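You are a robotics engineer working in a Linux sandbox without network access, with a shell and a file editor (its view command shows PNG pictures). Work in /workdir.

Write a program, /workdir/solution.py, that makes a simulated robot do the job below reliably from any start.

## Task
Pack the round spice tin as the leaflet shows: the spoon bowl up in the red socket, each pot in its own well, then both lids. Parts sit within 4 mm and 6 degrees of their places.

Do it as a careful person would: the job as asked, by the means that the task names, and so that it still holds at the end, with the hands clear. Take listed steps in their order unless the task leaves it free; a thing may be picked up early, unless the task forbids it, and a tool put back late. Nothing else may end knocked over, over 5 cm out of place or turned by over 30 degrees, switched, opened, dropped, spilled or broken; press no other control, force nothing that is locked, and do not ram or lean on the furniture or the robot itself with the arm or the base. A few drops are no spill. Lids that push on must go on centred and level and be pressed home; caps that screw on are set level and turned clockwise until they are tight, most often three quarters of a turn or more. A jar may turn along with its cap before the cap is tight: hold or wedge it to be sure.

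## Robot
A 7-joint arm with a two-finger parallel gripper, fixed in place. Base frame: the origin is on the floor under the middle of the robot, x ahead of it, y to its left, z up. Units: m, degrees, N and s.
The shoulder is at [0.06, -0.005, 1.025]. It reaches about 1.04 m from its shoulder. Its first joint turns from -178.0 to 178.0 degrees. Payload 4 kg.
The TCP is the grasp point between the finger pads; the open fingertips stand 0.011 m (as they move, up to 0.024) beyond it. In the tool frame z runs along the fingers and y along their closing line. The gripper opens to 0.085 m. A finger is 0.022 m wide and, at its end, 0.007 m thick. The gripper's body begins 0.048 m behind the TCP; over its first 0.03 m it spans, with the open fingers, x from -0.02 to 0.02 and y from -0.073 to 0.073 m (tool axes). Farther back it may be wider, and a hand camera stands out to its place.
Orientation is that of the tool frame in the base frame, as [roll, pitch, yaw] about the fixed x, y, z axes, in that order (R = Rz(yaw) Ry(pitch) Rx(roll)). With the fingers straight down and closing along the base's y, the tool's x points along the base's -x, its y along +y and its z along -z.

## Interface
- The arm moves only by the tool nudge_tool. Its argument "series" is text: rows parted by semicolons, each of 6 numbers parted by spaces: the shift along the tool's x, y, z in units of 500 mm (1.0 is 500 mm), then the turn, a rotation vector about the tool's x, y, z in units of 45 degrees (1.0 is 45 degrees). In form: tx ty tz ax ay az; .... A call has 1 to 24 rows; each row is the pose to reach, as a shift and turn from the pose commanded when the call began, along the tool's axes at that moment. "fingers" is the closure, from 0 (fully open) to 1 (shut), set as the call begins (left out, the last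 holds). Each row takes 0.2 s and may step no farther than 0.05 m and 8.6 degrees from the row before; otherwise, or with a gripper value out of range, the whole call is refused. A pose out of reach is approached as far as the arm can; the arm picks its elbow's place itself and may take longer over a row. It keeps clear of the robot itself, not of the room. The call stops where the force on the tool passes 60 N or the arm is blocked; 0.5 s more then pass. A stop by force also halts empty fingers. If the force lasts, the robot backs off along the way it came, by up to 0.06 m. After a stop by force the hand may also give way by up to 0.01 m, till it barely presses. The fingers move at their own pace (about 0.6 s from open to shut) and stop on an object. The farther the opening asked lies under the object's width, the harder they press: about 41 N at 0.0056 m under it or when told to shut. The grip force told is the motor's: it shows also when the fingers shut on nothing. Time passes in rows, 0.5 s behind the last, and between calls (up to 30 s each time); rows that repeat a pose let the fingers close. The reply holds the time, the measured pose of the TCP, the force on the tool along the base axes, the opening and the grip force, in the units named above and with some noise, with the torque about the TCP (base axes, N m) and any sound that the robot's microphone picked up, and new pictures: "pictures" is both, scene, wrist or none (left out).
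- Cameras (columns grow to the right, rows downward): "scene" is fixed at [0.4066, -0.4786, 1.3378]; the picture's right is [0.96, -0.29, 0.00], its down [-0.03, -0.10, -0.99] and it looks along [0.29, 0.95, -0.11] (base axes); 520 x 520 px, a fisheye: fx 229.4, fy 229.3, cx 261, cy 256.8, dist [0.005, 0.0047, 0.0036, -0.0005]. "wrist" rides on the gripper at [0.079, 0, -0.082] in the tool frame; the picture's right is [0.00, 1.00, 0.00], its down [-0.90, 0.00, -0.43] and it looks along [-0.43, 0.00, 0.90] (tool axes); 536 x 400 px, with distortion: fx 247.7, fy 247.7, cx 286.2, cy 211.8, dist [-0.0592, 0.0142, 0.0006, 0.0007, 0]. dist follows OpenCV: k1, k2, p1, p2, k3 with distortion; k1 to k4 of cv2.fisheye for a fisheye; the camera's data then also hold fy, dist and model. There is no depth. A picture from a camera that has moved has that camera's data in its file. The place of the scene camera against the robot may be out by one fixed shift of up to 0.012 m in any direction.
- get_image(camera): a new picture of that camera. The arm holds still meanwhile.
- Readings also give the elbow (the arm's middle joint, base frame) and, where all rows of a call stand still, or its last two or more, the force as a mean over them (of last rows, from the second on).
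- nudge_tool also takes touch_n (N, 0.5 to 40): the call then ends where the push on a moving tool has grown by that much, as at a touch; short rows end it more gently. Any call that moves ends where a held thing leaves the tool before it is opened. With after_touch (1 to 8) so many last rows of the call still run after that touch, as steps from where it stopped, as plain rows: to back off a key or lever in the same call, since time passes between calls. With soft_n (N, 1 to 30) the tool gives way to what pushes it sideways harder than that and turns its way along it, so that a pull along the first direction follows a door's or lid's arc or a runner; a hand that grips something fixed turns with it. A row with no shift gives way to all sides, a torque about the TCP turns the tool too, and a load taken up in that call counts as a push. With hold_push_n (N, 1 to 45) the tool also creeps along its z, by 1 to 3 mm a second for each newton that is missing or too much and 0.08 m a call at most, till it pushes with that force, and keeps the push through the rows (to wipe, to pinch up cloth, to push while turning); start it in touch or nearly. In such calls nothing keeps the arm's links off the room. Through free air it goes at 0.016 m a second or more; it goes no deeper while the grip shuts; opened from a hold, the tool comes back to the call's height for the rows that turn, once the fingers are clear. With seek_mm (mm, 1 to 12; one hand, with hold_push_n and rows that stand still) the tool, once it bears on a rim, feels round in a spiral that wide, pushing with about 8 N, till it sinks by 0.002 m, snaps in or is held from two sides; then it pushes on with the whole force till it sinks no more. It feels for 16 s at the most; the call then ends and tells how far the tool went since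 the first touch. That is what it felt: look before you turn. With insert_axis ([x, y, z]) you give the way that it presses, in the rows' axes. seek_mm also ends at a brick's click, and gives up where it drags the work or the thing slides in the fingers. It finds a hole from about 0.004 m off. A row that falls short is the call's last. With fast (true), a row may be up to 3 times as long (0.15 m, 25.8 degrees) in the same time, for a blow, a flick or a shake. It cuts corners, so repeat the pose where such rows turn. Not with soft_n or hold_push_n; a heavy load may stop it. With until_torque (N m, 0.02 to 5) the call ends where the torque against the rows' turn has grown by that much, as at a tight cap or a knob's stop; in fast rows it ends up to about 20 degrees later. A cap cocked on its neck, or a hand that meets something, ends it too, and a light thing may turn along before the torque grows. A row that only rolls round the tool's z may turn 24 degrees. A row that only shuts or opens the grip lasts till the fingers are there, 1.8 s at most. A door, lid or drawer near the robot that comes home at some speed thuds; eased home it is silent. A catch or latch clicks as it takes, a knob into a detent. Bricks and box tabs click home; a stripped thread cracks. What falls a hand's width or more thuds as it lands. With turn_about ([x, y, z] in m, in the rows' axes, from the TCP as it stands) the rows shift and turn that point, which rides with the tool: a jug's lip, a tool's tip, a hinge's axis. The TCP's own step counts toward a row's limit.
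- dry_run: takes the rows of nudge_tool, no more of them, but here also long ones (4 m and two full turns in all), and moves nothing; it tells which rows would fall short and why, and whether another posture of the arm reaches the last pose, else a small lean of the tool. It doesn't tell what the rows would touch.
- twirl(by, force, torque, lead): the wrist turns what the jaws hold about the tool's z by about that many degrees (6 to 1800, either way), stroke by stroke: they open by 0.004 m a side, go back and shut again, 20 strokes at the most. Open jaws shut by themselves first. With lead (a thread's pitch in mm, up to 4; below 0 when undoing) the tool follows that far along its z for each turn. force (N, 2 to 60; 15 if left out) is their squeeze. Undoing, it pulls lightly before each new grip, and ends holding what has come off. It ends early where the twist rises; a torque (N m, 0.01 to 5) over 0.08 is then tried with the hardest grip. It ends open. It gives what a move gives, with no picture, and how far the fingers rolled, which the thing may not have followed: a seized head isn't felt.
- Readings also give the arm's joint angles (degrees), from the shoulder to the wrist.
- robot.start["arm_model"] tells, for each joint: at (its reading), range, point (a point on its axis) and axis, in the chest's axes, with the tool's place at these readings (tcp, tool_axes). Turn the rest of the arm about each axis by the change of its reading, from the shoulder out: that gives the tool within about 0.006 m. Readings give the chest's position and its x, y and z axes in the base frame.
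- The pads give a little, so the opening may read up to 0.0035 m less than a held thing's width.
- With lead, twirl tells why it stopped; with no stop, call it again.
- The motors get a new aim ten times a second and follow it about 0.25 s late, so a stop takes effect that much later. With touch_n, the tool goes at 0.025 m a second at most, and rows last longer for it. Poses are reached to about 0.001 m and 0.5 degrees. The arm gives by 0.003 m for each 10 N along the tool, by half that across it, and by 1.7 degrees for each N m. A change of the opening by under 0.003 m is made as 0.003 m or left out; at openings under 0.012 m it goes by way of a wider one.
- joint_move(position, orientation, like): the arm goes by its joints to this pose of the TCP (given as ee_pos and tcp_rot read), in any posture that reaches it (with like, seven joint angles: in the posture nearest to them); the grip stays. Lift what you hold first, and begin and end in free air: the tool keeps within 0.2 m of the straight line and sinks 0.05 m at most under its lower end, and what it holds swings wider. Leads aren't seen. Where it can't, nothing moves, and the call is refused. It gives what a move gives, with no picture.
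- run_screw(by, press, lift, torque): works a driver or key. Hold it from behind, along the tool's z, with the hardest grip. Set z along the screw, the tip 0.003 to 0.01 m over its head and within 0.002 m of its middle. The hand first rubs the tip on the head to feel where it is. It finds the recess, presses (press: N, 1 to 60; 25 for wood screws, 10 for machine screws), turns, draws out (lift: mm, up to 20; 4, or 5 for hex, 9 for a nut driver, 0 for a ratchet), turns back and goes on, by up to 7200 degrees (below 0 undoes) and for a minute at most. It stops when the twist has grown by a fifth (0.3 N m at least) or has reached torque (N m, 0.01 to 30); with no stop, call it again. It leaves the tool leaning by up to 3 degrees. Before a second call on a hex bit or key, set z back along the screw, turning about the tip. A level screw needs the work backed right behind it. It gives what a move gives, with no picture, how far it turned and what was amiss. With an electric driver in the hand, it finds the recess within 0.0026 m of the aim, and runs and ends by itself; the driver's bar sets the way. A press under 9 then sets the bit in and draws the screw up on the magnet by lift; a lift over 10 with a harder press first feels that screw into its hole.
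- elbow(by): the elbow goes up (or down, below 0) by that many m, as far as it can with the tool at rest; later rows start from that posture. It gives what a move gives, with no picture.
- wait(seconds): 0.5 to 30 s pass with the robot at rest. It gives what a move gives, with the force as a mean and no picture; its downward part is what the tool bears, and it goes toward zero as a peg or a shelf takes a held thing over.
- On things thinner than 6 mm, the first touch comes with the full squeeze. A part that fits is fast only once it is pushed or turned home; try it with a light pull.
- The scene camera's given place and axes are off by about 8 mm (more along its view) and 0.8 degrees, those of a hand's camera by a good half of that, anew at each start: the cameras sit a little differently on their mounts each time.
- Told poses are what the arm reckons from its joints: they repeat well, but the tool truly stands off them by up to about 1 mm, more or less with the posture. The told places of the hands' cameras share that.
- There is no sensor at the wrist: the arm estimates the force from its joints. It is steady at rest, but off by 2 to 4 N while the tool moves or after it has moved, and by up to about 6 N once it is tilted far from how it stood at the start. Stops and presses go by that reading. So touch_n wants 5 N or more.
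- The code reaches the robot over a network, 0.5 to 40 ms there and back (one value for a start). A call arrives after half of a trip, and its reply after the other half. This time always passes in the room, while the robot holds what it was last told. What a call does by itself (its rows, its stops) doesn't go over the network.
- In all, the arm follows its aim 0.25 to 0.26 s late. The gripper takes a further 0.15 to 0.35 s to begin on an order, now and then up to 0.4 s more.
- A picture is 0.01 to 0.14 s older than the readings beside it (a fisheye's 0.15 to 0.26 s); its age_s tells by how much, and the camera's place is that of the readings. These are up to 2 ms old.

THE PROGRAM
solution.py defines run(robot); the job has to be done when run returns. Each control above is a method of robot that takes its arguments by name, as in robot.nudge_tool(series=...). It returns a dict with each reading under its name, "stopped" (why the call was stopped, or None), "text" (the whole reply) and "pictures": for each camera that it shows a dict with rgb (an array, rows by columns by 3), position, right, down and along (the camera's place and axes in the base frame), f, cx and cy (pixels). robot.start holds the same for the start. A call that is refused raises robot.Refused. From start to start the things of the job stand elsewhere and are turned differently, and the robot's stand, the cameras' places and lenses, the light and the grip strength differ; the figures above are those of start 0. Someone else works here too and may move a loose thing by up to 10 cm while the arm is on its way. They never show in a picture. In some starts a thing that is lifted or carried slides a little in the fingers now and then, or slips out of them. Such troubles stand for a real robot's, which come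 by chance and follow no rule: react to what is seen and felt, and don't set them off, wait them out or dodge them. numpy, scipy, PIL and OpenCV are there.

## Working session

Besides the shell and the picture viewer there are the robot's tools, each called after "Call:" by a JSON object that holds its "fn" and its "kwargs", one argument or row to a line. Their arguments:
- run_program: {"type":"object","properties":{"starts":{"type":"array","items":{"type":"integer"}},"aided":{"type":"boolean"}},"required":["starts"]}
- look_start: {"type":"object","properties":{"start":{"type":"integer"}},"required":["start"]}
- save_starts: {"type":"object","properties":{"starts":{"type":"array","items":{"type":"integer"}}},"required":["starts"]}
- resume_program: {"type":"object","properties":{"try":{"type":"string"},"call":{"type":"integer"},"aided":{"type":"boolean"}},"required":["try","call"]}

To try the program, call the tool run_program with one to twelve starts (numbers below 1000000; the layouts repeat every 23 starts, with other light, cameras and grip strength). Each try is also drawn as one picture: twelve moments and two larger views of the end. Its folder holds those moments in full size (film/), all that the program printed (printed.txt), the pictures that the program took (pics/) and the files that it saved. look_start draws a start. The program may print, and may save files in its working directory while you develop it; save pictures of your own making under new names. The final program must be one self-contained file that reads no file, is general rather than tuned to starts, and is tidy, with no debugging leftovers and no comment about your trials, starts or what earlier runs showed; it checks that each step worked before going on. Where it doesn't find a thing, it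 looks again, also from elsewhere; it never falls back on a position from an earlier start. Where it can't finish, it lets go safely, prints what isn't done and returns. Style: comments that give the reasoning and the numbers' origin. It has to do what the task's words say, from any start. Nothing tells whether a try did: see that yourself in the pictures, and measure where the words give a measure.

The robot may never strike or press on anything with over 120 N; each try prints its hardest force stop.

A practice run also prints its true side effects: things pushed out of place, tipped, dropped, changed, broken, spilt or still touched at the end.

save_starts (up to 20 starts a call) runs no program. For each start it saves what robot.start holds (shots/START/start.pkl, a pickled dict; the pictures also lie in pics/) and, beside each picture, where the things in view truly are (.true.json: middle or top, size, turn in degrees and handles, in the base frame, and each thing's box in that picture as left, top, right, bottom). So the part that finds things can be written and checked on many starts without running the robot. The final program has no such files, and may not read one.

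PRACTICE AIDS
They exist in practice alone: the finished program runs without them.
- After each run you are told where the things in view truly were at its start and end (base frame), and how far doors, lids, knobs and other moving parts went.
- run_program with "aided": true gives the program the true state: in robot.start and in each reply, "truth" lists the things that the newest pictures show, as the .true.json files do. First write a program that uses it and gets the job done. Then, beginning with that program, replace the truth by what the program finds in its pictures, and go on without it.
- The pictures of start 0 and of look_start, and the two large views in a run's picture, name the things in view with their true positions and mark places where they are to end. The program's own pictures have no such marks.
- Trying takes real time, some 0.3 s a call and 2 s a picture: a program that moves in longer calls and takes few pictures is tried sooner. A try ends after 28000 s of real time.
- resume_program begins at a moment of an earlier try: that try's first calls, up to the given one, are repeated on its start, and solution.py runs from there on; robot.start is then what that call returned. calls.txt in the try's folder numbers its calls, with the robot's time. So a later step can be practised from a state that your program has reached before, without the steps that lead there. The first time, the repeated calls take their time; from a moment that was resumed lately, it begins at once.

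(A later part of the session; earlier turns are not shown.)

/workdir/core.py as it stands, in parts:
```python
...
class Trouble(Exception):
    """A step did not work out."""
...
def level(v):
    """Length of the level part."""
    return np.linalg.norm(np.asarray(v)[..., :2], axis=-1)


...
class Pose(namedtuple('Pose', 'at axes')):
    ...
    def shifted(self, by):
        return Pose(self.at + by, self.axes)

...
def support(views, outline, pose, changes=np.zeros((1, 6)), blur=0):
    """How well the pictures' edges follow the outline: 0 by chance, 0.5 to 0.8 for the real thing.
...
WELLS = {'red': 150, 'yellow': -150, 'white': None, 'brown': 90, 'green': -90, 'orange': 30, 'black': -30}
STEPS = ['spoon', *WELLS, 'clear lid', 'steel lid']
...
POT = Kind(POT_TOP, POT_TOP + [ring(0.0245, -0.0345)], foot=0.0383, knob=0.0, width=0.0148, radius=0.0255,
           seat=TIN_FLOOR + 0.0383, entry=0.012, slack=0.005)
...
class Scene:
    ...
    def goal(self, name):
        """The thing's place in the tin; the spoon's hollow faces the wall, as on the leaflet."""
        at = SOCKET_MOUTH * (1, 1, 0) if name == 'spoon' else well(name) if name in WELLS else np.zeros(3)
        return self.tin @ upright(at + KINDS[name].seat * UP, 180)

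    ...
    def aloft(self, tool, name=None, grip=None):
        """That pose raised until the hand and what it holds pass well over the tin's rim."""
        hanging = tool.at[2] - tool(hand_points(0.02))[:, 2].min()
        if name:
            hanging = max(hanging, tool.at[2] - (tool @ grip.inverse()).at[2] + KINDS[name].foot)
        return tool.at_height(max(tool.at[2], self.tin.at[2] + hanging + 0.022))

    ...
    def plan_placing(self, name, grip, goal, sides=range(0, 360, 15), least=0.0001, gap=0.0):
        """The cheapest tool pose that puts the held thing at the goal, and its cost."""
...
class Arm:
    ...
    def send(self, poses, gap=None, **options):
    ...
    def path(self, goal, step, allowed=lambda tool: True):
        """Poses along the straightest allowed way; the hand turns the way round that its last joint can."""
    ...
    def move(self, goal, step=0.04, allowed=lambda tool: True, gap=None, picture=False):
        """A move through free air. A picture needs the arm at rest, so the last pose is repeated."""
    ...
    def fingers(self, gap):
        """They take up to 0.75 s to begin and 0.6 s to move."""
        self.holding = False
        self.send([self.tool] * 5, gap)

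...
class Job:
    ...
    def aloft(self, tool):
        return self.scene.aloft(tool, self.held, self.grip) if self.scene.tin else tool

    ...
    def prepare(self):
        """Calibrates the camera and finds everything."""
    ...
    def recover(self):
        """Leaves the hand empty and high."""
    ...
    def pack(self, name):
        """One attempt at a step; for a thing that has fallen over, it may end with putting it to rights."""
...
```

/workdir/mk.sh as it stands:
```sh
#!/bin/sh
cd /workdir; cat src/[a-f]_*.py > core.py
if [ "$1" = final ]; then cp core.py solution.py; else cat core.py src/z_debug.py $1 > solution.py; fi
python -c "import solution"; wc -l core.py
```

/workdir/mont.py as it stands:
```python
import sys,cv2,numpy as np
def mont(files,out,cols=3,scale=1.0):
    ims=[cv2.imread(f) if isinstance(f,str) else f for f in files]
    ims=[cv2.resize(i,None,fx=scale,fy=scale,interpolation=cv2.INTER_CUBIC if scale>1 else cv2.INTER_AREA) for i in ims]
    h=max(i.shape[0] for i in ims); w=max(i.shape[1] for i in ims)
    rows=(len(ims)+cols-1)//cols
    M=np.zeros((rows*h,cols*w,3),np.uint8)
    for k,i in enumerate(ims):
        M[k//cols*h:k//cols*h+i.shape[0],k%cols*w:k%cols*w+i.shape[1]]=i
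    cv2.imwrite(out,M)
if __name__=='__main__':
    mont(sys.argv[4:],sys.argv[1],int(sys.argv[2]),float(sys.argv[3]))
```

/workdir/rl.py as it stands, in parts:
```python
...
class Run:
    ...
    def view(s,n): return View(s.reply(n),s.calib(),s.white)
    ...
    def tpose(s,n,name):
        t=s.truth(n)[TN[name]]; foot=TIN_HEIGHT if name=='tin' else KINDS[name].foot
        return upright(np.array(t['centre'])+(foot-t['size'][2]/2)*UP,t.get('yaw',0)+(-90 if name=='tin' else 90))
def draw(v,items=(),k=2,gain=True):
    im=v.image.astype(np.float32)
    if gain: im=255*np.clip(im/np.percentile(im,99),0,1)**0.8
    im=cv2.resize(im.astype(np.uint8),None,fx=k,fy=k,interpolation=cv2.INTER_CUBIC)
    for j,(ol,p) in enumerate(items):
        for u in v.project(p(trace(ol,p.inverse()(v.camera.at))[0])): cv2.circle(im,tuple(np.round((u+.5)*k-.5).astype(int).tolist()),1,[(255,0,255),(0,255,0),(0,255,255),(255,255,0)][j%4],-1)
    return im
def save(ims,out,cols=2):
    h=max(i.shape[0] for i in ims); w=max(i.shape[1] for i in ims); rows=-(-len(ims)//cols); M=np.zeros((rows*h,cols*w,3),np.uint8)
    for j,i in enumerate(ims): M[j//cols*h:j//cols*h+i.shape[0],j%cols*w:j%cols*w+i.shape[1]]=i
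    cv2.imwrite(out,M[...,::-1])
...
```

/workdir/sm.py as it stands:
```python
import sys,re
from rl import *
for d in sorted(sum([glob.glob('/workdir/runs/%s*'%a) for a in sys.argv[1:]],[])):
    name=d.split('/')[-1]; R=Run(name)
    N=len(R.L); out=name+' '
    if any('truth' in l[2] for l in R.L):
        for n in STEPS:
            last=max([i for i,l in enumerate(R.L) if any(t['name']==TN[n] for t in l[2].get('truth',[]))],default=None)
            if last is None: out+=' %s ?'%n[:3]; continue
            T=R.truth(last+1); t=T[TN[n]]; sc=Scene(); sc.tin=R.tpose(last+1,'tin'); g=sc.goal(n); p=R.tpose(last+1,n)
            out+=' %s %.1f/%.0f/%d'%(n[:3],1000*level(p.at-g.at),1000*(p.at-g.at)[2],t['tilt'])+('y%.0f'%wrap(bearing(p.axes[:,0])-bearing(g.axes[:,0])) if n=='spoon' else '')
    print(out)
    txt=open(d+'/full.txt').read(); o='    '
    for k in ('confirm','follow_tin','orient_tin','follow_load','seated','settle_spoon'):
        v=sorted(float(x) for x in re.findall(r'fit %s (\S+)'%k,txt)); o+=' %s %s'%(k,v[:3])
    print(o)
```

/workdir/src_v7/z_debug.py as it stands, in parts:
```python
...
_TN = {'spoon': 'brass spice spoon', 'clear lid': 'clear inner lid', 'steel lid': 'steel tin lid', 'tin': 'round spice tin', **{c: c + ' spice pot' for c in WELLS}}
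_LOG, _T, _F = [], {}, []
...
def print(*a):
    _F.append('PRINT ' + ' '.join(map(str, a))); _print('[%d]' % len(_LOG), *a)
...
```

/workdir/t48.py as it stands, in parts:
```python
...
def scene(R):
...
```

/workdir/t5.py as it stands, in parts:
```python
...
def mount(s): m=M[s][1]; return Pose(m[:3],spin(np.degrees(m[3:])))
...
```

```bash
cd /workdir && python sm.py 035; awk '/^11[4-9] |^12[0-7] |PRINT/' runs/035_start60/full.txt | cut -c1-230 | head -30; cat t28.py; python t28.py 2>&1 | tail -50
```

```text
035_start60  spo 1.0/0/0y0 red 0.5/-0/0 yel 1.0/-0/0 whi 1.4/-0/0 bro 0.0/-0/0 gre 1.0/-0/0 ora 643.2/-656/89 bla 130.7/-4/0 cle 432.5/-64/0 ste 407.0/-78/0
     confirm [0.39, 0.58, 0.58] follow_tin [0.63, 0.66, 0.7] orient_tin [0.48, 0.5, 0.51] follow_load [0.3, 0.35, 0.38] seated [0.41, 0.41, 0.43] settle_spoon []
035_start61  spo 1.0/0/0y0 red 1.3/-0/0 yel 0.5/-0/0 whi 1.0/-0/0 bro 1.4/-0/0 gre 1.0/-0/0 ora 1.3/-0/0 bla 1.5/-0/0 cle 1.4/-0/0 ste 1.0/0/0
     confirm [0.42, 0.64, 0.65] follow_tin [0.63, 0.64, 0.7] orient_tin [0.5, 0.5, 0.5] follow_load [0.38, 0.39, 0.4] seated [0.39, 0.41, 0.42] settle_spoon []
035_start62  spo 1.0/0/0y0 red 1.0/-0/0 yel 1.0/-0/0 whi 1.0/-0/0 bro 1.4/-0/0 gre 1.4/-0/0 ora 0.5/-0/0 bla 1.3/-0/0 cle 0.0/-0/0 ste 0.0/0/0
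     confirm [0.49, 0.63, 0.63] follow_tin [0.56, 0.64, 0.71] orient_tin [0.5, 0.5, 0.51] follow_load [0.27, 0.34, 0.36] seated [0.39, 0.41, 0.43] settle_spoon []
035_start63  spo 1.0/0/0y-1 red 0.5/-0/0 yel 0.5/-0/0 whi 1.0/-0/0 bro 1.0/-0/0 gre 1.4/-0/0 ora 0.5/-0/0 bla 1.3/-0/0 cle 1.4/-0/0 ste 1.0/0/0
     confirm [0.4, 0.56, 0.59] follow_tin [0.6, 0.62, 0.64] orient_tin [0.44, 0.44, 0.46] follow_load [0.35, 0.37, 0.37] seated [0.37, 0.38, 0.4] settle_spoon []
035_start64  spo 1.0/0/0y0 red 0.5/-0/0 yel 1.3/-0/0 whi 0.0/-0/0 bro 1.0/-0/0 gre 0.0/-0/0 ora 0.5/-0/0 bla 0.5/-0/0 cle 1.0/-0/0 ste 0.0/0/0
     confirm [0.36, 0.58, 0.59] follow_tin [0.61, 0.62, 0.7] orient_tin [0.44, 0.46, 0.47] follow_load [0.31, 0.33, 0.34] seated [0.37, 0.37, 0.38] settle_spoon []
035_start65  spo 1.0/0/0y0 red 1.0/-0/0 yel 0.5/-0/0 whi 1.0/-0/0 bro 1.4/-0/0 gre 1.4/-0/0 ora 0.5/-0/0 bla 1.9/-0/0 cle 1.0/-0/0 ste 1.0/0/0
     confirm [0.41, 0.63, 0.64] follow_tin [0.64, 0.67, 0.69] orient_tin [0.48, 0.48, 0.49] follow_load [0.39, 0.4, 0.4] seated [0.37, 0.39, 0.4] settle_spoon []
035_start66  spo 1.0/0/0y0 red 1.0/-0/0 yel 1.0/-0/0 whi 1.0/-0/0 bro 1.0/-0/0 gre 1.0/-0/0 ora 1.3/-0/0 bla 0.5/-0/0 cle 0.0/-0/0 ste 1.0/0/0
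     confirm [0.41, 0.59, 0.62] follow_tin [0.67, 0.7, 0.75] orient_tin [0.49, 0.49, 0.5] follow_load [0.33, 0.35, 0.35] seated [0.38, 0.39, 0.39] settle_spoon []
035_start67  spo 1.0/0/0y0 red 0.5/-0/0 yel 1.3/-0/0 whi 0.0/-0/0 bro 1.4/-0/0 gre 0.0/-0/0 ora 1.0/-0/0 bla 0.5/-0/0 cle 1.0/-0/0 ste 0.0/0/0
     confirm [0.4, 0.43, 0.62] follow_tin [0.64, 0.68, 0.68] orient_tin [0.49, 0.49, 0.5] follow_load [0.18, 0.35, 0.35] seated [0.41, 0.41, 0.43] settle_spoon []
PRINT green: it slipped out of the fingers
114 place>let_go>lift>move t259.0 [0.6175, 0.1867, 0.916] gap21.6 F[-0.4, 0.9, 0.4]   
115 place>let_go>lift>move t259.9 [0.6173, 0.1865, 0.9206] gap21.6 F[-0.5, 0.7, -0.2]   
116 check>locate_tin>look_down>move t262.9 [0.5623, 0.1117, 0.9469] gap85.2 F[-2.7, 0.1, 0.3]   PIC
117 pick>locate>look_down>move t265.2 [0.5699, 0.3214, 0.9681] gap85.2 F[-1.1, -0.8, 1.1]   PIC
118 pick>move t267.7 [0.6174, 0.3515, 0.9612] gap36.8 F[0.8, 0.3, 0.8]   
119 pick>move t269.4 [0.6172, 0.3523, 0.8851] gap36.8 F[-0.1, 0.8, 0.0]   PIC
120 pick>move t270.4 [0.6175, 0.3517, 0.8754] gap36.8 F[-0.8, 0.5, -0.2]   
121 pick>feel t272.5 [0.6169, 0.3515, 0.852] gap36.8 F[-0.4, 0.0, 0.7]   
122 pick>grip>fingers t274.6 [0.6169, 0.3515, 0.852] gap14.8 F[-0.1, -0.1, 0.8]   
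123 pick>lift>move t276.5 [0.6171, 0.3517, 0.9612] gap14.8 F[-0.9, 1.4, -0.7]   
124 place>line_up>move t278.1 [0.5816, 0.177, 0.9617] gap0.0 F[-0.3, -0.1, 0.3] stopped in row 5: the held thing left the tool; the commanded pose is now the measured one  PIC
PRINT orange: it slipped out of the fingers
125 recover>fingers t280.1 [0.5815, 0.1772, 0.9614] gap22.8 F[-0.4, 0.2, 0.5]   
126 pick>locate>look_down>move t281.6 [0.5524, 0.2526, 0.9685] gap85.2 F[-1.4, -0.1, 1.0]   PIC
127 pick>locate>move t286.2 [0.604, 0.2843, 0.9351] gap85.2 F[-0.4, 1.1, 1.6]   PIC
PRINT orange: it was not found
PRINT orange: it was not found
PRINT orange: it was not found
PRINT orange: it was not found
PRINT orange: it was not found
PRINT orange: it was not found
PRINT orange: it was not found
PRINT orange: it was not found
PRINT orange: it was not found
PRINT Not done: orange, black, clear lid, steel lid.
import sys
from rl import *
for nm,R in runs('01[3-9]','02'):
    L=R.L
    for n in range(2,len(L)):
        k,kw,r,w=L[n]; p=L[n-1][2]
        if 'finger_gap' not in r or 'finger_gap' not in p: continue
        if p['finger_force']>10 and p['finger_gap']>0.002 and 'fingers' not in kw and (r['finger_gap']<0.002 or 'left the' in (r['stopped'] or '')):
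            T0={t['name']:t for t in p.get('truth',[])}; T1=R.truth(n+3)
            c=[(np.linalg.norm(np.array(t['centre'])-p['ee_pos']),k) for k,t in T0.items() if k in TN.values() and 'spice tin' not in k]
            if not c: continue
            name=min(c)[1]
            print(nm,n+1,w[-30:],name[:12],'dz %.0f dxy %.0f'%(1000*(r['ee_pos'][2]-p['ee_pos'][2]),1000*level(np.subtract(r['ee_pos'],p['ee_pos']))),(r['stopped'] or '')[:30],'| moved %.0f tilt %s'%(1000*level(np.subtract(T1[name]['centre'],T0[name]['centre'])),T1[name]['tilt']), r.get('sound',''))
014_start4 51 pick>lift>move yellow spice dz 68 dxy 1 stopped in row 4: the held thi | moved 3 tilt 0 
014_start6 155 pick>lift>move steel tin li dz 66 dxy 0 stopped in row 4: the held thi | moved 0 tilt 0 
015_start13 50 pick>lift>move brass spice  dz 105 dxy 0 stopped in row 7: the held thi | moved 26 tilt 108 
017_start17 19 _until>pick>lift>move brass spice  dz 74 dxy 1 stopped in row 5: the held thi | moved 1 tilt 3 
017_start2 33 lift>move brass spice  dz 70 dxy 1 stopped in row 5: the held thi | moved 0 tilt 2 
018_start2 35 move brass spice  dz 1 dxy 73 stopped in row 11: the held th | moved 45 tilt 90 
020_start13 126 pick>lift>move black spice  dz 100 dxy 0 stopped in row 6: the held thi | moved 3 tilt 0 
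020_start19 132 pick>lift>move black spice  dz 102 dxy 1 stopped in row 6: the held thi | moved 0 tilt 0 
020_start2 71 pick>lift>move white spice  dz 99 dxy 0 stopped in row 6: the held thi | moved 3 tilt 0 
020_start2 127 pick>lift>move orange spice dz 108 dxy 1 stopped in row 7: the held thi | moved 1 tilt 0 
020_start21 37 pick>lift>move red spice po dz 106 dxy 1 stopped in row 6: the held thi | moved 4 tilt 0 
021_start13 102 _until>swing_spoon>move brass spice  dz -28 dxy 96 stopped in row 10: the held th | moved 121 tilt 106 
021_start4 142 lift>move brass spice  dz 64 dxy 0 stopped in row 4: the held thi | moved 4 tilt 8 
022_start13 111 _until>swing_spoon>move brass spice  dz 1 dxy 4 stopped in row 3: the held thi | moved 44 tilt 80 
023_start4 125 _until>swing_spoon>move brass spice  dz -1 dxy 3 stopped in row 3: the held thi | moved 42 tilt 90 
026_start26 119 place>line_up>move orange spice dz 0 dxy 195 stopped in row 9: the held thi | moved 213 tilt 91 
026_start28 144 pick>lift>move clear inner  dz 71 dxy 1 stopped in row 5: the held thi | moved 2 tilt 0 
026_start30 62 pick>lift>move yellow spice dz 64 dxy 1 stopped in row 4: the held thi | moved 3 tilt 0 
026_start31 164 pick>lift>move steel tin li dz 68 dxy 1 stopped in row 4: the held thi | moved 1 tilt 0 
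026_start35 108 pick>lift>move green spice  dz 96 dxy 0 stopped in row 6: the held thi | moved 4 tilt 0 
027_start13 54 pick>lift>move red spice po dz 93 dxy 1 stopped in row 6: the held thi | moved 9 tilt 0 
027_start4 80 place>_line_up>move yellow spice dz -1 dxy 114 stopped in row 4: the held thi | moved 50 tilt 0 
028_start20 69 pick>lift>move yellow spice dz 99 dxy 0 stopped in row 6: the held thi | moved 4 tilt 0 
028_start4 96 pick>lift>move yellow spice dz 73 dxy 1 stopped in row 5: the held thi | moved 652 tilt 0 
029_start42 51 pick>lift>move yellow spice dz 100 dxy 1 stopped in row 6: the held thi | moved 8 tilt 0 
029_start42 107 pick>lift>move green spice  dz 73 dxy 0 stopped in row 5: the held thi | moved 4 tilt 0 
029_start44 20 place>line_up>move brass spice  dz 0 dxy 200 stopped in row 7: the held thi | moved 126 tilt 105 
029_start44 50 pick>lift>move brass spice  dz 136 dxy 1 stopped in row 8: the held thi | moved 57 tilt 72 
029_start46 51 pick>lift>move yellow spice dz 109 dxy 1 stopped in row 7: the held thi | moved 1 tilt 0 
029_start46 62 pick>lift>move yellow spice dz 91 dxy 0 stopped in row 6: the held thi | moved 2 tilt 0 
029_start46 118 pick>lift>move green spice  dz 83 dxy 1 stopped in row 5: the held thi | moved 4 tilt 0 
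029_start48 19 pick>lift>move brass spice  dz 57 dxy 1 stopped in row 4: the held thi | moved 47 tilt 88 
029_start48 71 pick>lift>move brass spice  dz 69 dxy 1 stopped in row 4: the held thi | moved 2 tilt 121 
```

View /workdir/runs/035_start60/film.png

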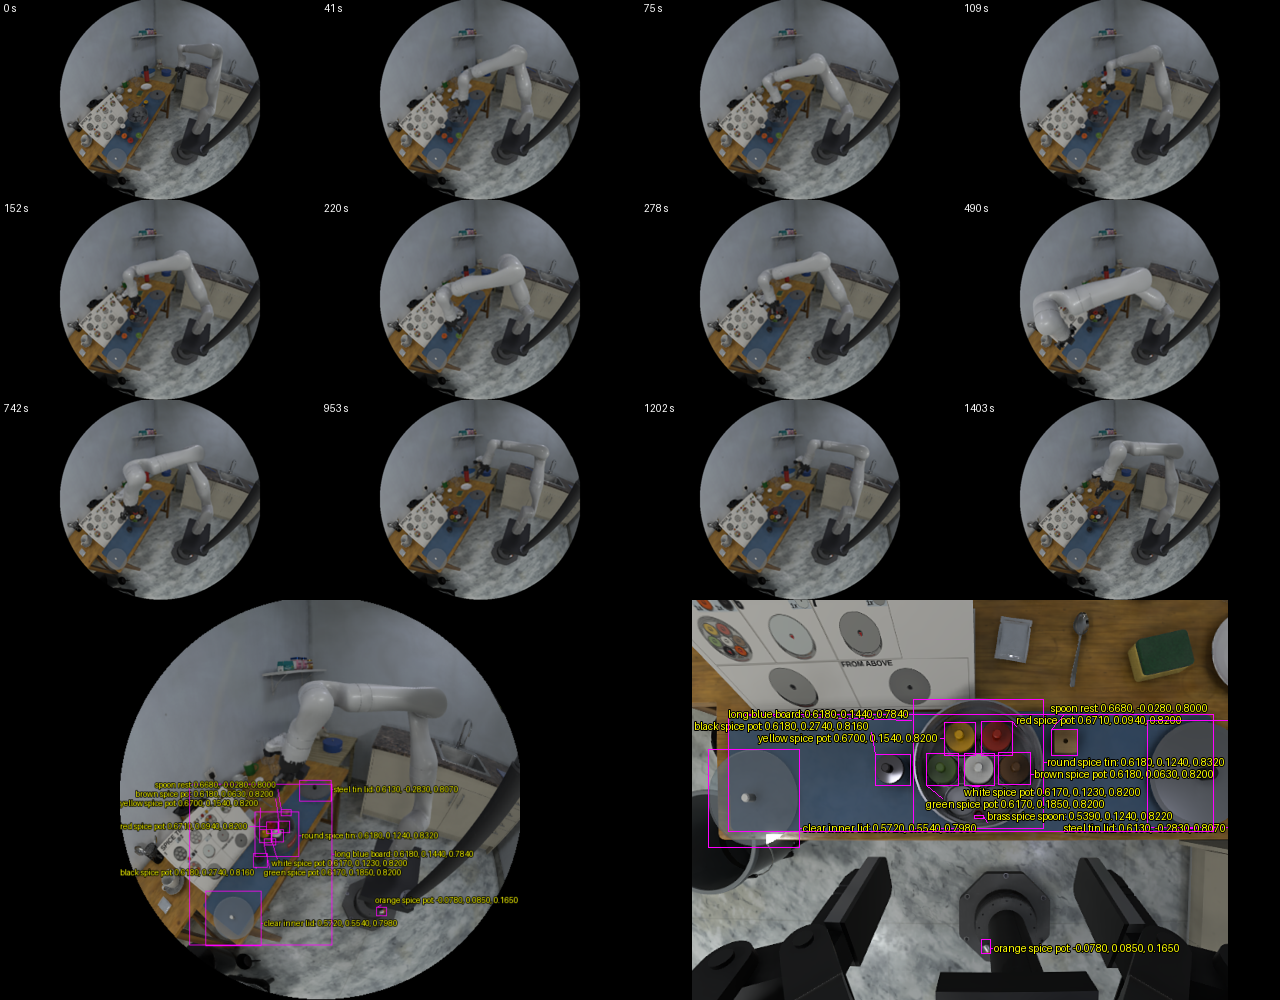

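```bash
cd /workdir && cat x_pot.py; sed -n '/^10[0-9] /,/^11[3] /p' runs/035_start67/full.txt | head -0; grep -n "follow_load" runs/035_start67/full.txt | head -8;  grep -n "follow_load" runs/035_start62/full.txt | head -30
```

```text
_dropped = {}
_lu = Job.line_up
def _line_up(s, name):
    if name in WELLS and name not in _dropped:
        rng = np.random.default_rng(int(s.mount.at[0] * 1e7) % 100000 + len(_dropped))
        tool, cost = s.scene.plan_placing(name, s.grip, s.scene.goal(name))
        p = s.arm.path(s.aloft(tool), 0.01, s.allowed)
        k = int(rng.uniform(0.0, 1.0) * len(p))
        way = tool.at - s.arm.tool.at; way[2] = 0; way /= level(way); way *= min(k, 10) / 10
        if k > 10: s.arm.move(p[k - 10], allowed=s.allowed)
        s.arm.holding = False
        s.arm.send([s.arm.tool.shifted(d * way) for d in (0.048, 0.09, 0.12)], 0.018)
        s.arm.fingers(0)
        t = _T[_TN[name]]; _dropped[name] = 1
        print('fell', name, 'r %.0f z %.0f tilt %d' % (1000 * level(t['centre'] - s.scene.tin.at), 1000 * (t['centre'][2] - 0.789), t['tilt']))
        raise Trouble('drop')
    return _lu(s, name)
Job.line_up = _line_up
def _run(robot):
    job = Job(robot); job.prepare()
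    for name in STEPS[:8]:
        for k in range(6):
            try:
                job.pack(name)
                if name in job.scene.packed: break
                t = _T[_TN[name]]; print('set', name, t['tilt'])
            except (Trouble, robot.Refused) as e:
                if str(e) != 'drop': print(name, e)
                try: job.recover()
                except Trouble as e: print('recover', e); job.recover()
        else:
            print('FAILED', name); return
    print('ALL')
_ff = Scene.find_fallen
def _oracle(s, views, name, area):
    if name not in WELLS: return _ff(s, views, name, area)
    t = _T[_TN[name]]
    if t['centre'][2] < 0.7: raise KeyError('floor')
    c = np.array(t['centre']); best = []
    for side in range(0, 360, 5):
        A = turn('zyz', (180, t['tilt'], side)); p = Pose(c + A @ np.array([0, 0, 0.011]), A)
        best.append((p, support(views, LYING_POT, p, blur=1)[0]))
    p, sc = fit(views, LYING_POT, best_of(best)[0], 0.001, (3, 3, 0), -0.02)
    _F.append('   oracle %s %.2f %s' % (name, sc, _err(name, p, POT.foot)))
    return {name: p}
Scene.find_fallen = _oracle
35:   follow_load spoon True [-0.5 -0.6 -0.4] tilt 1/2
41:   follow_load spoon True [-0.8 -0.8 -0.2] tilt 1/0
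67:      fit follow_load 0.37 [ 0.4 -0.1  0. ] [0. 0. 0.]
68:      fit follow_load 0.43 [1.1 0.1 2. ] [-0.6  0.3  0. ]
69:   follow_load red True [-0.2 -0.2 -1.9] tilt 0/0
106:      fit follow_load 0.42 [ 0.7 -0.1  0. ] [0. 0. 0.]
107:      fit follow_load 0.47 [1.3 0.  1.7] [-0.3 -0.3 -0. ]
108:   follow_load yellow True [ 0.2 -0.6 -1.9] tilt 0/0
31:   follow_load spoon True [ 0.3 -0.1 -0.2] tilt 2/2
37:   follow_load spoon True [ 0.  -0.  -0.4] tilt 1/1
63:      fit follow_load 0.42 [-0.3 -0.1  0. ] [0. 0. 0.]
64:      fit follow_load 0.48 [ 0.4 -0.2  1.6] [-0.  -0.1  0. ]
65:   follow_load red True [ 0.5 -0.4 -0.7] tilt 0/0
91:      fit follow_load 0.27 [-2.   0.7  0. ] [0. 0. 0.]
92:      fit follow_load 0.48 [-0.6 -0.2  3. ] [-0.3 -3.3  0. ]
93:   follow_load yellow True [2.  0.9 0.6] tilt 3/4
121:      fit follow_load 0.52 [ 0.4 -0.1  0. ] [0. 0. 0.]
122:      fit follow_load 0.57 [ 1.  -0.2  1.2] [0.1 0.2 0. ]
123:   follow_load white True [ 0.5  0.8 -1.3] tilt 0/0
159:      fit follow_load 0.46 [-0.1 -0.5  0. ] [0. 0. 0.]
160:      fit follow_load 0.47 [ 0.3 -0.3  1. ] [-0.4  0.2  0. ]
161:   follow_load brown True [-0.6 -0.8 -1.7] tilt 0/0
193:      fit follow_load 0.39 [ 0.8 -0.   0. ] [0. 0. 0.]
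194:      fit follow_load 0.41 [1.  0.1 0.3] [-0.6  0.1 -0. ]
195:   follow_load green True [ 0.1  1.1 -1.5] tilt 0/0
229:      fit follow_load 0.34 [0.1 0.1 0. ] [0. 0. 0.]
230:      fit follow_load 0.36 [0.6 0.1 1. ] [-0.4 -0.2  0. ]
231:   follow_load orange True [ 0.9  0.5 -2. ] tilt 0/0
267:      fit follow_load 0.40 [-0.3  0.2 -0. ] [0. 0. 0.]
268:      fit follow_load 0.41 [-0.1  0.1  0.5] [ 0.5 -0.1 -0. ]
269:   follow_load black True [ 0.9 -0.6 -0.2] tilt 0/0
314:      fit follow_load 0.64 [0.  0.1 0. ] [0. 0. 0.]
315:      fit follow_load 0.69 [-0.1 -0.   0.5] [-0.1  0.1 -0. ]
316:   follow_load clear lid True [-0.4 -0.2 -1. ] tilt 0/0
342:      fit follow_load 0.75 [-0.1 -0.1  0. ] [0. 0. 0.]
343:      fit follow_load 0.77 [-0.  -0.  -0.2] [-0.1  0.2  0. ]
344:   follow_load steel lid True [ 0.4  0.4 -0.1] tilt 0/0
```

```bash
cd /workdir && cat > x_pot.py <<'EOF'
_dropped = {}
_lu = Job.line_up
def _line_up(s, name):
    if name in WELLS and name not in _dropped:
        rng = np.random.default_rng(int(s.mount.at[0] * 1e7) % 100000 + len(_dropped))
        tool, cost = s.scene.plan_placing(name, s.grip, s.scene.goal(name))
        p = s.arm.path(s.aloft(tool), 0.01, s.allowed)
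        k = int(rng.uniform(0.2, 1.0) * len(p))
        way = tool.at - s.arm.tool.at; way[2] = 0; way /= level(way); way *= min(k, 10) / 10
        if k > 10: s.arm.move(p[k - 10], allowed=s.allowed)
        s.arm.holding = False; s.arm.lost_at = s.arm.tool.at + 0.03 * way
        s.arm.send([s.arm.tool.shifted(d * way) for d in (0.04, 0.08, 0.11)], 0.018)
        s.arm.fingers(0)
        t = _T[_TN[name]]; _dropped[name] = 1
        print('fell', name, 'r %.0f z %.0f tilt %d' % (1000 * level(t['centre'] - s.scene.tin.at), 1000 * (t['centre'][2] - 0.789), t['tilt']))
        raise Trouble('drop')
    return _lu(s, name)
Job.line_up = _line_up
def _run(robot):
    job = Job(robot); job.prepare()
    for name in STEPS[:8]:
        for k in range(6):
            try:
                job.pack(name)
                if name in job.scene.packed: break
                t = _T[_TN[name]]; print('set', name, t['tilt'])
            except (Trouble, robot.Refused) as e:
                if str(e) != 'drop': print(name, e)
                try: job.recover()
                except Trouble as e: print('recover', e); job.recover()
            if _T[_TN[name]]['centre'][2] < 0.7: print('FLOOR', name); job.scene.poses.pop(name, None); break
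        else:
            print('FAILED', name); return
    print('ALL')
EOF
./mk.sh x_pot.py
```

```text
1496 core.py
```

Call:
{"fn": "run_program", "kwargs": {
  "starts": [68,69,70,71,72],
  "aided": true
}}

```text
start 68: the program ran to its end; ended at 1302 s after 333 calls; force stops 0; side effects: none; picture: runs/036_start68/film.png
truly, at the start (base frame, m): round spice tin middle [0.644, 0.189, 0.832], turned 1.0 degrees; white spice pot middle [0.823, 0.069, 0.807], turned 164.0 degrees; yellow spice pot middle [0.618, 0.022, 0.816], turned -90.0 degrees; red spice pot middle [0.598, 0.406, 0.816], turned -90.0 degrees; green spice pot middle [0.594, 0.329, 0.816], turned -90.0 degrees; brown spice pot middle [0.738, 0.406, 0.816], turned -90.0 degrees; black spice pot middle [0.668, 0.324, 0.816], turned -90.0 degrees; orange spice pot middle [0.668, 0.401, 0.816], turned -90.0 degrees; clear inner lid middle [0.668, 0.554, 0.798], turned -90.0 degrees; steel tin lid middle [0.689, -0.118, 0.807], turned -173.0 degrees
truly, at the end (base frame, m): round spice tin middle [0.644, 0.189, 0.832], turned 1.0 degrees; white spice pot middle [0.643, 0.189, 0.82], turned -177.0 degrees; yellow spice pot middle [0.612, 0.241, 0.82], turned 121.0 degrees; red spice pot middle [0.674, 0.242, 0.82], turned -60.0 degrees; green spice pot middle [0.583, 0.187, 0.82], turned 139.0 degrees; brown spice pot middle [0.705, 0.19, 0.82], turned -107.0 degrees; black spice pot middle [0.668, 0.324, 0.816], turned -90.0 degrees; orange spice pot middle [0.668, 0.139, 0.818], turned -123.0 degrees; clear inner lid middle [0.668, 0.554, 0.798], turned -90.0 degrees; steel tin lid middle [0.689, -0.118, 0.807], turned -173.0 degrees; long blue board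 middle [0.668, 0.194, 0.784], turned -90.0 degrees; spoon rest middle [0.718, 0.022, 0.8], turned -90.0 degrees; foil sachet middle [0.909, 0.109, 0.784], turned -99.0 degrees; spice leaflet middle [0.88, 0.39, 0.913], turned -90.0 degrees; teaspoon middle [0.895, -0.01, 0.787], turned -8.0 degrees; sugar bowl lid middle [1.055, 0.045, 0.856], turned -70.0 degrees
truly, parts that move: dial turns from 0 (shut) to 355 (open) degrees: 0 at the start, 0 to 0 on the way, 0 at the end; kettle lid turns from 0 (shut) to 82 (open) degrees: -0 at the start, -0 to -0 on the way, -0 at the end
[38] fell red r 193 z 27 tilt 0
[67] fell yellow r 67 z 38 tilt 57
[89] yellow there was no room or reach for the hand
[105] set yellow 0
[111] yellow it was not where it had been seen
[143] fell white r 143 z 27 tilt 0
[179] fell brown r 199 z 27 tilt 0
[210] fell green r 154 z 24 tilt 137
[229] set green 67
[244] set green 0
[273] fell orange r 52 z 31 tilt 83
[288] orange there was no room or reach for the hand
[299] orange there was no room or reach for the hand
[310] orange there was no room or reach for the hand
[321] orange there was no room or reach for the hand
[332] orange there was no room or reach for the hand
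[333] FAILED orange

start 69: the program ran to its end; ended at 1747 s after 344 calls; force stops 0; side effects: none; picture: runs/036_start69/film.png
truly, at the start (base frame, m): round spice tin middle [0.568, 0.124, 0.832], turned -90.0 degrees; white spice pot middle [0.642, 0.279, 0.816], turned -90.0 degrees; yellow spice pot middle [0.518, -0.028, 0.816], turned -90.0 degrees; red spice pot middle [0.47, 0.366, 0.816], turned 100.0 degrees; green spice pot middle [0.494, 0.279, 0.816], turned -90.0 degrees; brown spice pot middle [0.638, 0.356, 0.816], turned -90.0 degrees; black spice pot middle [0.568, 0.274, 0.816], turned -90.0 degrees; orange spice pot middle [0.568, 0.351, 0.816], turned -90.0 degrees; brass spice spoon middle [0.618, -0.029, 0.822], turned -90.0 degrees; clear inner lid middle [0.568, 0.504, 0.798], turned -90.0 degrees; steel tin lid middle [0.564, -0.218, 0.807], turned -119.0 degrees; long blue board middle [0.568, 0.144, 0.784], turned -90.0 degrees; spoon rest middle [0.618, -0.028, 0.8], turned -90.0 degrees
truly, at the end (base frame, m): round spice tin middle [0.568, 0.124, 0.832], turned -90.0 degrees; white spice pot middle [0.568, 0.124, 0.82], turned 112.0 degrees; yellow spice pot middle [0.622, 0.154, 0.82], turned -162.0 degrees; red spice pot middle [0.62, 0.093, 0.82], turned -55.0 degrees; green spice pot middle [0.568, 0.184, 0.82], turned -116.0 degrees; brown spice pot middle [0.567, 0.063, 0.82], turned 32.0 degrees; black spice pot middle [0.568, 0.274, 0.816], turned -90.0 degrees; orange spice pot middle [0.513, 0.092, 0.817], turned 36.0 degrees; brass spice spoon middle [0.487, 0.124, 0.822], turned -89.0 degrees; clear inner lid middle [0.568, 0.504, 0.798], turned -90.0 degrees; steel tin lid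 middle [0.564, -0.218, 0.807], turned -119.0 degrees; spoon rest middle [0.618, -0.028, 0.8], turned -90.0 degrees; sponge middle [0.78, -0.21, 0.796]; teaspoon middle [0.795, -0.06, 0.787], turned -8.0 degrees
truly, parts that move: kettle lid turns from 0 (shut) to 82 (open) degrees: -0 at the start, -0 to -0 on the way, -0 at the end; dial turns from 0 (shut) to 355 (open) degrees: 0 at the start, 0 to 0 on the way, 0 at the end
[39] fell red r 59 z 39 tilt 27
[46] red it was not where it had been seen
[75] fell yellow r 7 z 29 tilt 89
[96] set yellow 0
[125] fell white r 51 z 30 tilt 86
[151] set white 0
[173] brown it was not where it had been seen
[184] fell brown r 151 z 24 tilt 137
[211] brown there was no room or reach for the hand
[231] set brown 0
[259] fell green r 123 z 27 tilt 0
[288] fell orange r 64 z 28 tilt 137
[300] orange it was not found
[311] orange it was not found
[322] orange it was not found
[333] orange it was not found
[344] orange it was not found
[344] FAILED orange

start 70: the program ran to its end; ended at 660 s after 239 calls; force stops 0; side effects: st chilli on the floor; st mustard was dropped, not set down; st cardamom was dropped, not set down; st salt was dropped, not set down; st turmeric was dropped, not set down; st cumin was dropped, not set down; picture: runs/036_start70/film.png
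truly, at the start (base frame, m): round spice tin middle [0.624, 0.078, 0.832], turned -94.0 degrees; white spice pot middle [0.742, 0.229, 0.816], turned -90.0 degrees; yellow spice pot middle [0.632, -0.12, 0.816], turned 96.0 degrees; red spice pot middle [0.598, 0.306, 0.816], turned -90.0 degrees; green spice pot middle [0.594, 0.229, 0.816], turned -90.0 degrees; brown spice pot middle [0.738, 0.306, 0.816], turned -90.0 degrees; black spice pot middle [0.668, 0.224, 0.816], turned -90.0 degrees; orange spice pot middle [0.668, 0.301, 0.816], turned -90.0 degrees; brass spice spoon middle [0.718, -0.079, 0.822], turned -90.0 degrees; clear inner lid middle [0.668, 0.454, 0.798], turned -90.0 degrees; steel tin lid middle [0.668, -0.321, 0.807], turned 74.0 degrees
truly, at the end (base frame, m): round spice tin middle [0.624, 0.078, 0.832], turned -94.0 degrees; white spice pot middle [0.624, 0.077, 0.82], turned -118.0 degrees; yellow spice pot middle [0.678, 0.104, 0.82], turned 175.0 degrees; green spice pot middle [0.628, 0.139, 0.82], turned -56.0 degrees; brown spice pot middle [0.619, 0.018, 0.82], turned -89.0 degrees; black spice pot middle [0.573, 0.112, 0.82], turned 156.0 degrees; orange spice pot middle [0.569, 0.051, 0.82], turned -81.0 degrees; brass spice spoon middle [0.545, 0.084, 0.822], turned -94.0 degrees; clear inner lid middle [0.668, 0.454, 0.798], turned -90.0 degrees; steel tin lid middle [0.668, -0.321, 0.807], turned 74.0 degrees; long blue board middle [0.668, 0.094, 0.784], turned -90.0 degrees; spoon rest middle [0.718, -0.078, 0.8], turned -90.0 degrees; foil sachet middle [0.909, 0.009, 0.784], turned -99.0 degrees; spice leaflet middle [0.88, 0.29, 0.913], turned -90.0 degrees; teaspoon middle [0.895, -0.11, 0.787], turned -8.0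 degrees
truly, parts that move: kettle switch turns from 0 (shut) to 14 (open) degrees: -0 at the start, -0 to -0 on the way, -0 at the end; kettle lid turns from 0 (shut) to 82 (open) degrees: -0 at the start, -0 to -0 on the way, -0 at the end
[38] fell red r 816 z -764 tilt 89
[39] FLOOR red
[48] fell yellow r 135 z 27 tilt 0
[82] fell white r 131 z 27 tilt 0
[112] fell brown r 140 z 27 tilt 0
[144] fell green r 150 z 27 tilt 0
[172] fell orange r 221 z 27 tilt 0
[200] fell black r 128 z 25 tilt 89
[220] set black 0
[239] ALL

start 71: the program ran to its end; ended at 330 s after 117 calls; force stops 0; side effects: none; picture: runs/036_start71/film.png
truly, at the start (base frame, m): round spice tin middle [0.53, 0.195, 0.832], turned 86.0 degrees; white spice pot middle [0.642, 0.329, 0.816], turned -90.0 degrees; yellow spice pot middle [0.518, 0.022, 0.816], turned -90.0 degrees; red spice pot middle [0.498, 0.406, 0.816], turned -90.0 degrees; green spice pot middle [0.494, 0.329, 0.816], turned -90.0 degrees; brown spice pot middle [0.638, 0.406, 0.816], turned -90.0 degrees; black spice pot middle [0.568, 0.324, 0.816], turned -90.0 degrees; orange spice pot middle [0.568, 0.401, 0.816], turned -90.0 degrees; brass spice spoon middle [0.618, 0.021, 0.822], turned -90.0 degrees; clear inner lid middle [0.568, 0.554, 0.798], turned -90.0 degrees; steel tin lid middle [0.525, -0.15, 0.807], turned -157.0 degrees; long blue board middle [0.568, 0.194, 0.784], turned -90.0 degrees; spoon rest middle [0.618, 0.022, 0.8], turned -90.0 degrees
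truly, at the end (base frame, m): round spice tin middle [0.531, 0.195, 0.832], turned 86.0 degrees; white spice pot middle [0.642, 0.329, 0.816], turned -90.0 degrees; yellow spice pot middle [0.491, 0.08, 0.816], turned -91.0 degrees; red spice pot middle [0.48, 0.229, 0.82], turned 167.0 degrees; green spice pot middle [0.495, 0.328, 0.816], turned -92.0 degrees; brown spice pot middle [0.638, 0.406, 0.816], turned -90.0 degrees; black spice pot middle [0.568, 0.324, 0.816], turned -90.0 degrees; orange spice pot middle [0.568, 0.401, 0.816], turned -90.0 degrees; brass spice spoon middle [0.609, 0.19, 0.822], turned 89.0 degrees; clear inner lid middle [0.568, 0.554, 0.798], turned -90.0 degrees; steel tin lid middle [0.525, -0.15, 0.807], turned -157.0 degrees; spoon rest middle [0.618, 0.022, 0.8], turned -90.0 degrees; long blue board middle [0.568, 0.194, 0.784], turned -90.0 degrees; foil sachet middle [0.809, 0.11, 0.784], turned -99.0 degrees; teaspoon middle [0.795, -0.01, 0.787], turned -8.0 degrees; sponge middle [0.78, -0.16, 0.796]
[49] fell red r 191 z 27 tilt 0
[77] fell yellow r 121 z 27 tilt 0
[88] yellow it was not where it had been seen
[95] yellow it was not where it had been seen
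[102] yellow it was not where it had been seen
[109] yellow it was not where it had been seen
[116] yellow it was not where it had been seen
[117] FAILED yellow

start 72: the program ran to its end; ended at 684 s after 263 calls; force stops 0; side effects: st cardamom was dropped, not set down; st salt was dropped, not set down; st cumin was dropped, not set down; picture: runs/036_start72/film.png
truly, at the start (base frame, m): round spice tin middle [0.573, 0.175, 0.832], turned 3.0 degrees; white spice pot middle [0.692, 0.329, 0.816], turned -90.0 degrees; yellow spice pot middle [0.528, 0.02, 0.816], turned -95.0 degrees; red spice pot middle [0.548, 0.406, 0.816], turned -90.0 degrees; green spice pot middle [0.544, 0.329, 0.816], turned -90.0 degrees; brown spice pot middle [0.688, 0.406, 0.816], turned -90.0 degrees; black spice pot middle [0.618, 0.324, 0.816], turned -90.0 degrees; orange spice pot middle [0.618, 0.401, 0.816], turned -90.0 degrees; clear inner lid middle [0.618, 0.554, 0.798], turned -90.0 degrees; steel tin lid middle [0.603, -0.206, 0.807], turned 106.0 degrees; spoon rest middle [0.668, 0.022, 0.8], turned -90.0 degrees; sponge middle [0.83, -0.16, 0.796]
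truly, at the end (base frame, m): round spice tin middle [0.573, 0.175, 0.832], turned 3.0 degrees; white spice pot middle [0.572, 0.175, 0.82], turned -94.0 degrees; yellow spice pot middle [0.539, 0.227, 0.82], turned 157.0 degrees; red spice pot middle [0.601, 0.228, 0.82], turned -80.0 degrees; green spice pot middle [0.512, 0.173, 0.82], turned -180.0 degrees; brown spice pot middle [0.634, 0.179, 0.82], turned -106.0 degrees; black spice pot middle [0.617, 0.323, 0.813], turned 56.0 degrees; orange spice pot middle [0.606, 0.124, 0.82], turned 177.0 degrees; brass spice spoon middle [0.577, 0.096, 0.822], turned 3.0 degrees; clear inner lid middle [0.618, 0.554, 0.798], turned -90.0 degrees; steel tin lid middle [0.603, -0.206, 0.807], turned 106.0 degrees; long blue board middle [0.618, 0.194, 0.784], turned -90.0 degrees; spice leaflet middle [0.83, 0.39, 0.913], turned -90.0 degrees; spoon rest middle [0.668, 0.022, 0.8], turned -90.0 degrees; foil sachet middle [0.859, 0.11, 0.784], turned -99.0 degrees; electric kettle middle [1.044, 0.332, 0.891], turned -125.0 degrees
truly, parts that move: kettle lid turns from 0 (shut) to 82 (open) degrees: -0 at the start, -0 to -0 on the way, -0 at the end
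[38] fell red r 206 z 27 tilt 0
[66] fell yellow r 144 z 27 tilt 0
[77] yellow it slipped out of the fingers
[105] fell white r 161 z 27 tilt 0
[133] fell brown r 209 z 27 tilt 0
[166] fell green r 134 z 27 tilt 0
[195] fell orange r 146 z 27 tilt 0
[227] fell black r 154 z 24 tilt 137
[234] black it was not where it had been seen
[241] black it was not where it had been seen
[248] black it was not where it had been seen
[255] black it was not where it had been seen
[262] black it was not where it had been seen
[263] FAILED black
```

```bash
cd /workdir && sed -n '/^77 /,/^96 /p' runs/036_start71/full.txt | cut -c1-200; echo; sed -n '/^227 /,/^242 /p' runs/036_start72/full.txt | cut -c1-200
```

```text
77 place>_line_up>fingers t194.1 [0.4872, 0.1275, 0.9613] gap0.0 F[-0.8, 1.1, -0.4]   
PRINT fell yellow r 121 z 27 tilt 0
78 recover>fingers t196.0 [0.4872, 0.1275, 0.9613] gap22.8 F[-0.8, 1.0, -0.3]   
79 pick>locate>look_down>move t197.5 [0.4543, 0.0429, 0.9677] gap85.2 F[-1.6, 0.1, -0.8]   PIC
80 pick>locate>move t202.0 [0.5153, 0.0563, 0.9352] gap85.2 F[0.1, 0.5, 0.0]   PIC
81 pick>locate>move t207.0 [0.5149, 0.0486, 0.9357] gap85.2 F[-0.8, 0.9, -0.8]   
82 pick>locate>move t210.3 [0.5155, 0.0456, 0.9353] gap85.2 F[0.0, 1.6, 1.2]   PIC
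   find yellow True [-0.4 -0.3 -1.7] tilt 1/0
83 pick>locate>look_down>move t216.3 [0.4363, 0.0687, 0.9675] gap85.2 F[0.9, 0.9, -1.9]   PIC
84 pick>locate>move t220.8 [0.4942, 0.0856, 0.9348] gap85.2 F[-2.2, 0.9, -1.8]   PIC
85 pick>locate>move t225.8 [0.4956, 0.079, 0.9345] gap85.2 F[-1.2, 2.3, -1.2]   
86 pick>locate>move t229.1 [0.497, 0.0758, 0.9348] gap85.2 F[0.7, 1.5, -1.8]   PIC
   find yellow True [-0.2 -0.5 -2.2] tilt 1/0
   plan_grasp yellow lean 0 twist 60 gap 0.037
87 pick>move t234.3 [0.4899, 0.0786, 0.9612] gap36.4 F[-1.3, 1.2, -1.6]   
88 pick>move t236.0 [0.4903, 0.08, 0.8825] gap36.4 F[-0.5, 0.5, -0.6]   PIC
      fit confirm 0.57 [-0.  -0.   0.1] [ 0. -0.  0.]
   confirm yellow False [-0.2 -0.5 -2.2] tilt 1/0
PRINT yellow it was not where it had been seen
89 recover>lift>move t237.2 [0.4903, 0.0799, 0.922] gap36.4 F[0.5, 0.5, -0.8]   
90 pick>locate>look_down>move t239.7 [0.4356, 0.0692, 0.9666] gap84.8 F[0.2, 1.7, 0.7]   PIC
91 pick>locate>move t244.3 [0.4953, 0.0859, 0.9339] gap84.8 F[-0.4, 0.2, -0.9]   PIC
92 pick>locate>move t249.2 [0.4959, 0.079, 0.9345] gap84.8 F[-1.7, 0.3, -2.3]   
93 pick>locate>move t252.6 [0.4971, 0.075, 0.9343] gap84.8 F[-1.9, 1.0, -2.0]   PIC
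   find yellow True [-0.2 -0.4 -2.2] tilt 1/0
   plan_grasp yellow lean 0 twist 60 gap 0.037
94 pick>move t257.4 [0.4905, 0.0794, 0.9613] gap37.2 F[-1.6, 1.4, -1.2]   
95 pick>move t259.1 [0.4892, 0.0793, 0.8829] gap37.2 F[-0.8, 0.7, -1.2]   PIC
      fit confirm 0.56 [ 0.1 -0.  -0.1] [ 0.  -0.1  0. ]
   confirm yellow False [-0.2 -0.4 -2.2] tilt 1/0
PRINT yellow it was not where it had been seen
96 recover>lift>move t260.3 [0.4895, 0.0797, 0.921] gap37.2 F[-1.7, 0.6, -0.1]   

227 place>_line_up>fingers t561.3 [0.5918, 0.2529, 0.9602] gap0.0 F[0.4, 0.7, -0.8]   
PRINT fell black r 154 z 24 tilt 137
228 recover>fingers t563.5 [0.5918, 0.2529, 0.9602] gap22.9 F[0.4, 0.7, -0.8]   
229 pick>locate>look_down>move t564.8 [0.5626, 0.2787, 0.9693] gap85.1 F[1.2, 2.1, -1.1]   PIC
230 pick>locate>move t569.3 [0.6137, 0.3126, 0.9356] gap85.1 F[1.7, 0.8, 0.0]   PIC
231 pick>locate>move t574.4 [0.6166, 0.3069, 0.9365] gap85.1 F[1.2, 1.5, -0.7]   
232 pick>locate>move t577.7 [0.6179, 0.304, 0.9361] gap85.1 F[1.2, 1.0, -0.1]   PIC
   find black True [ -2.7 -11.4  -0.9] tilt 4/137
   plan_grasp black lean 0 twist -0 gap 0.037
233 pick>move t584.1 [0.6155, 0.3132, 0.9611] gap36.7 F[1.8, 1.2, -0.1]   
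234 pick>move t585.8 [0.6145, 0.3139, 0.8811] gap36.7 F[1.3, 1.2, 0.1]   PIC
      fit confirm 0.34 [ 0.1  0.  -0.1] [-0.2  0.  -0. ]
   confirm black False [ -2.7 -11.4  -0.9] tilt 4/137
PRINT black it was not where it had been seen
235 recover>lift>move t587.2 [0.615, 0.314, 0.9214] gap36.7 F[0.6, 2.1, -0.8]   
236 pick>locate>look_down>move t588.8 [0.566, 0.2848, 0.9659] gap84.8 F[0.5, 1.3, -2.1]   PIC
237 pick>locate>move t593.4 [0.6162, 0.3193, 0.933] gap84.8 F[2.8, 1.4, -0.9]   PIC
238 pick>locate>move t598.3 [0.6194, 0.3136, 0.9329] gap84.8 F[1.5, 0.7, -0.3]   
239 pick>locate>move t601.6 [0.6227, 0.3097, 0.9323] gap84.8 F[1.3, 1.2, -0.6]   PIC
   find black True [ -3.  -11.7  -2.1] tilt 5/137
   plan_grasp black lean 0 twist 0 gap 0.037
240 pick>move t607.8 [0.6146, 0.3142, 0.9611] gap37.3 F[1.1, 3.1, -0.1]   
241 pick>move t609.5 [0.615, 0.3151, 0.8802] gap37.3 F[1.9, 1.6, -1.1]   PIC
      fit confirm 0.33 [-0.  -0.   0.2] [-0.5  0.1  0. ]
   confirm black False [ -3.  -11.7  -2.1] tilt 5/137
PRINT black it was not where it had been seen
242 recover>lift>move t611.0 [0.615, 0.3146, 0.9218] gap37.3 F[1.2, 1.5, 0.3]   
```

```bash
cd /workdir && cat > t61.py <<'EOF'
from rl import *
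R=Run('036_start71'); v=R.view(88); p=R.tpose(88,'yellow')
a=draw(v,[(POT.outline,p)],1); print(support([v],POT.outline,p),support([v],POT.outline[1:],p))
R=Run('036_start72'); ims=[a]+[draw(R.view(n),[],1) for n in (229,230,234)]
save(ims,'v/a.png')
EOF
python t61.py
```

```text
[0.17] [0.16]
```

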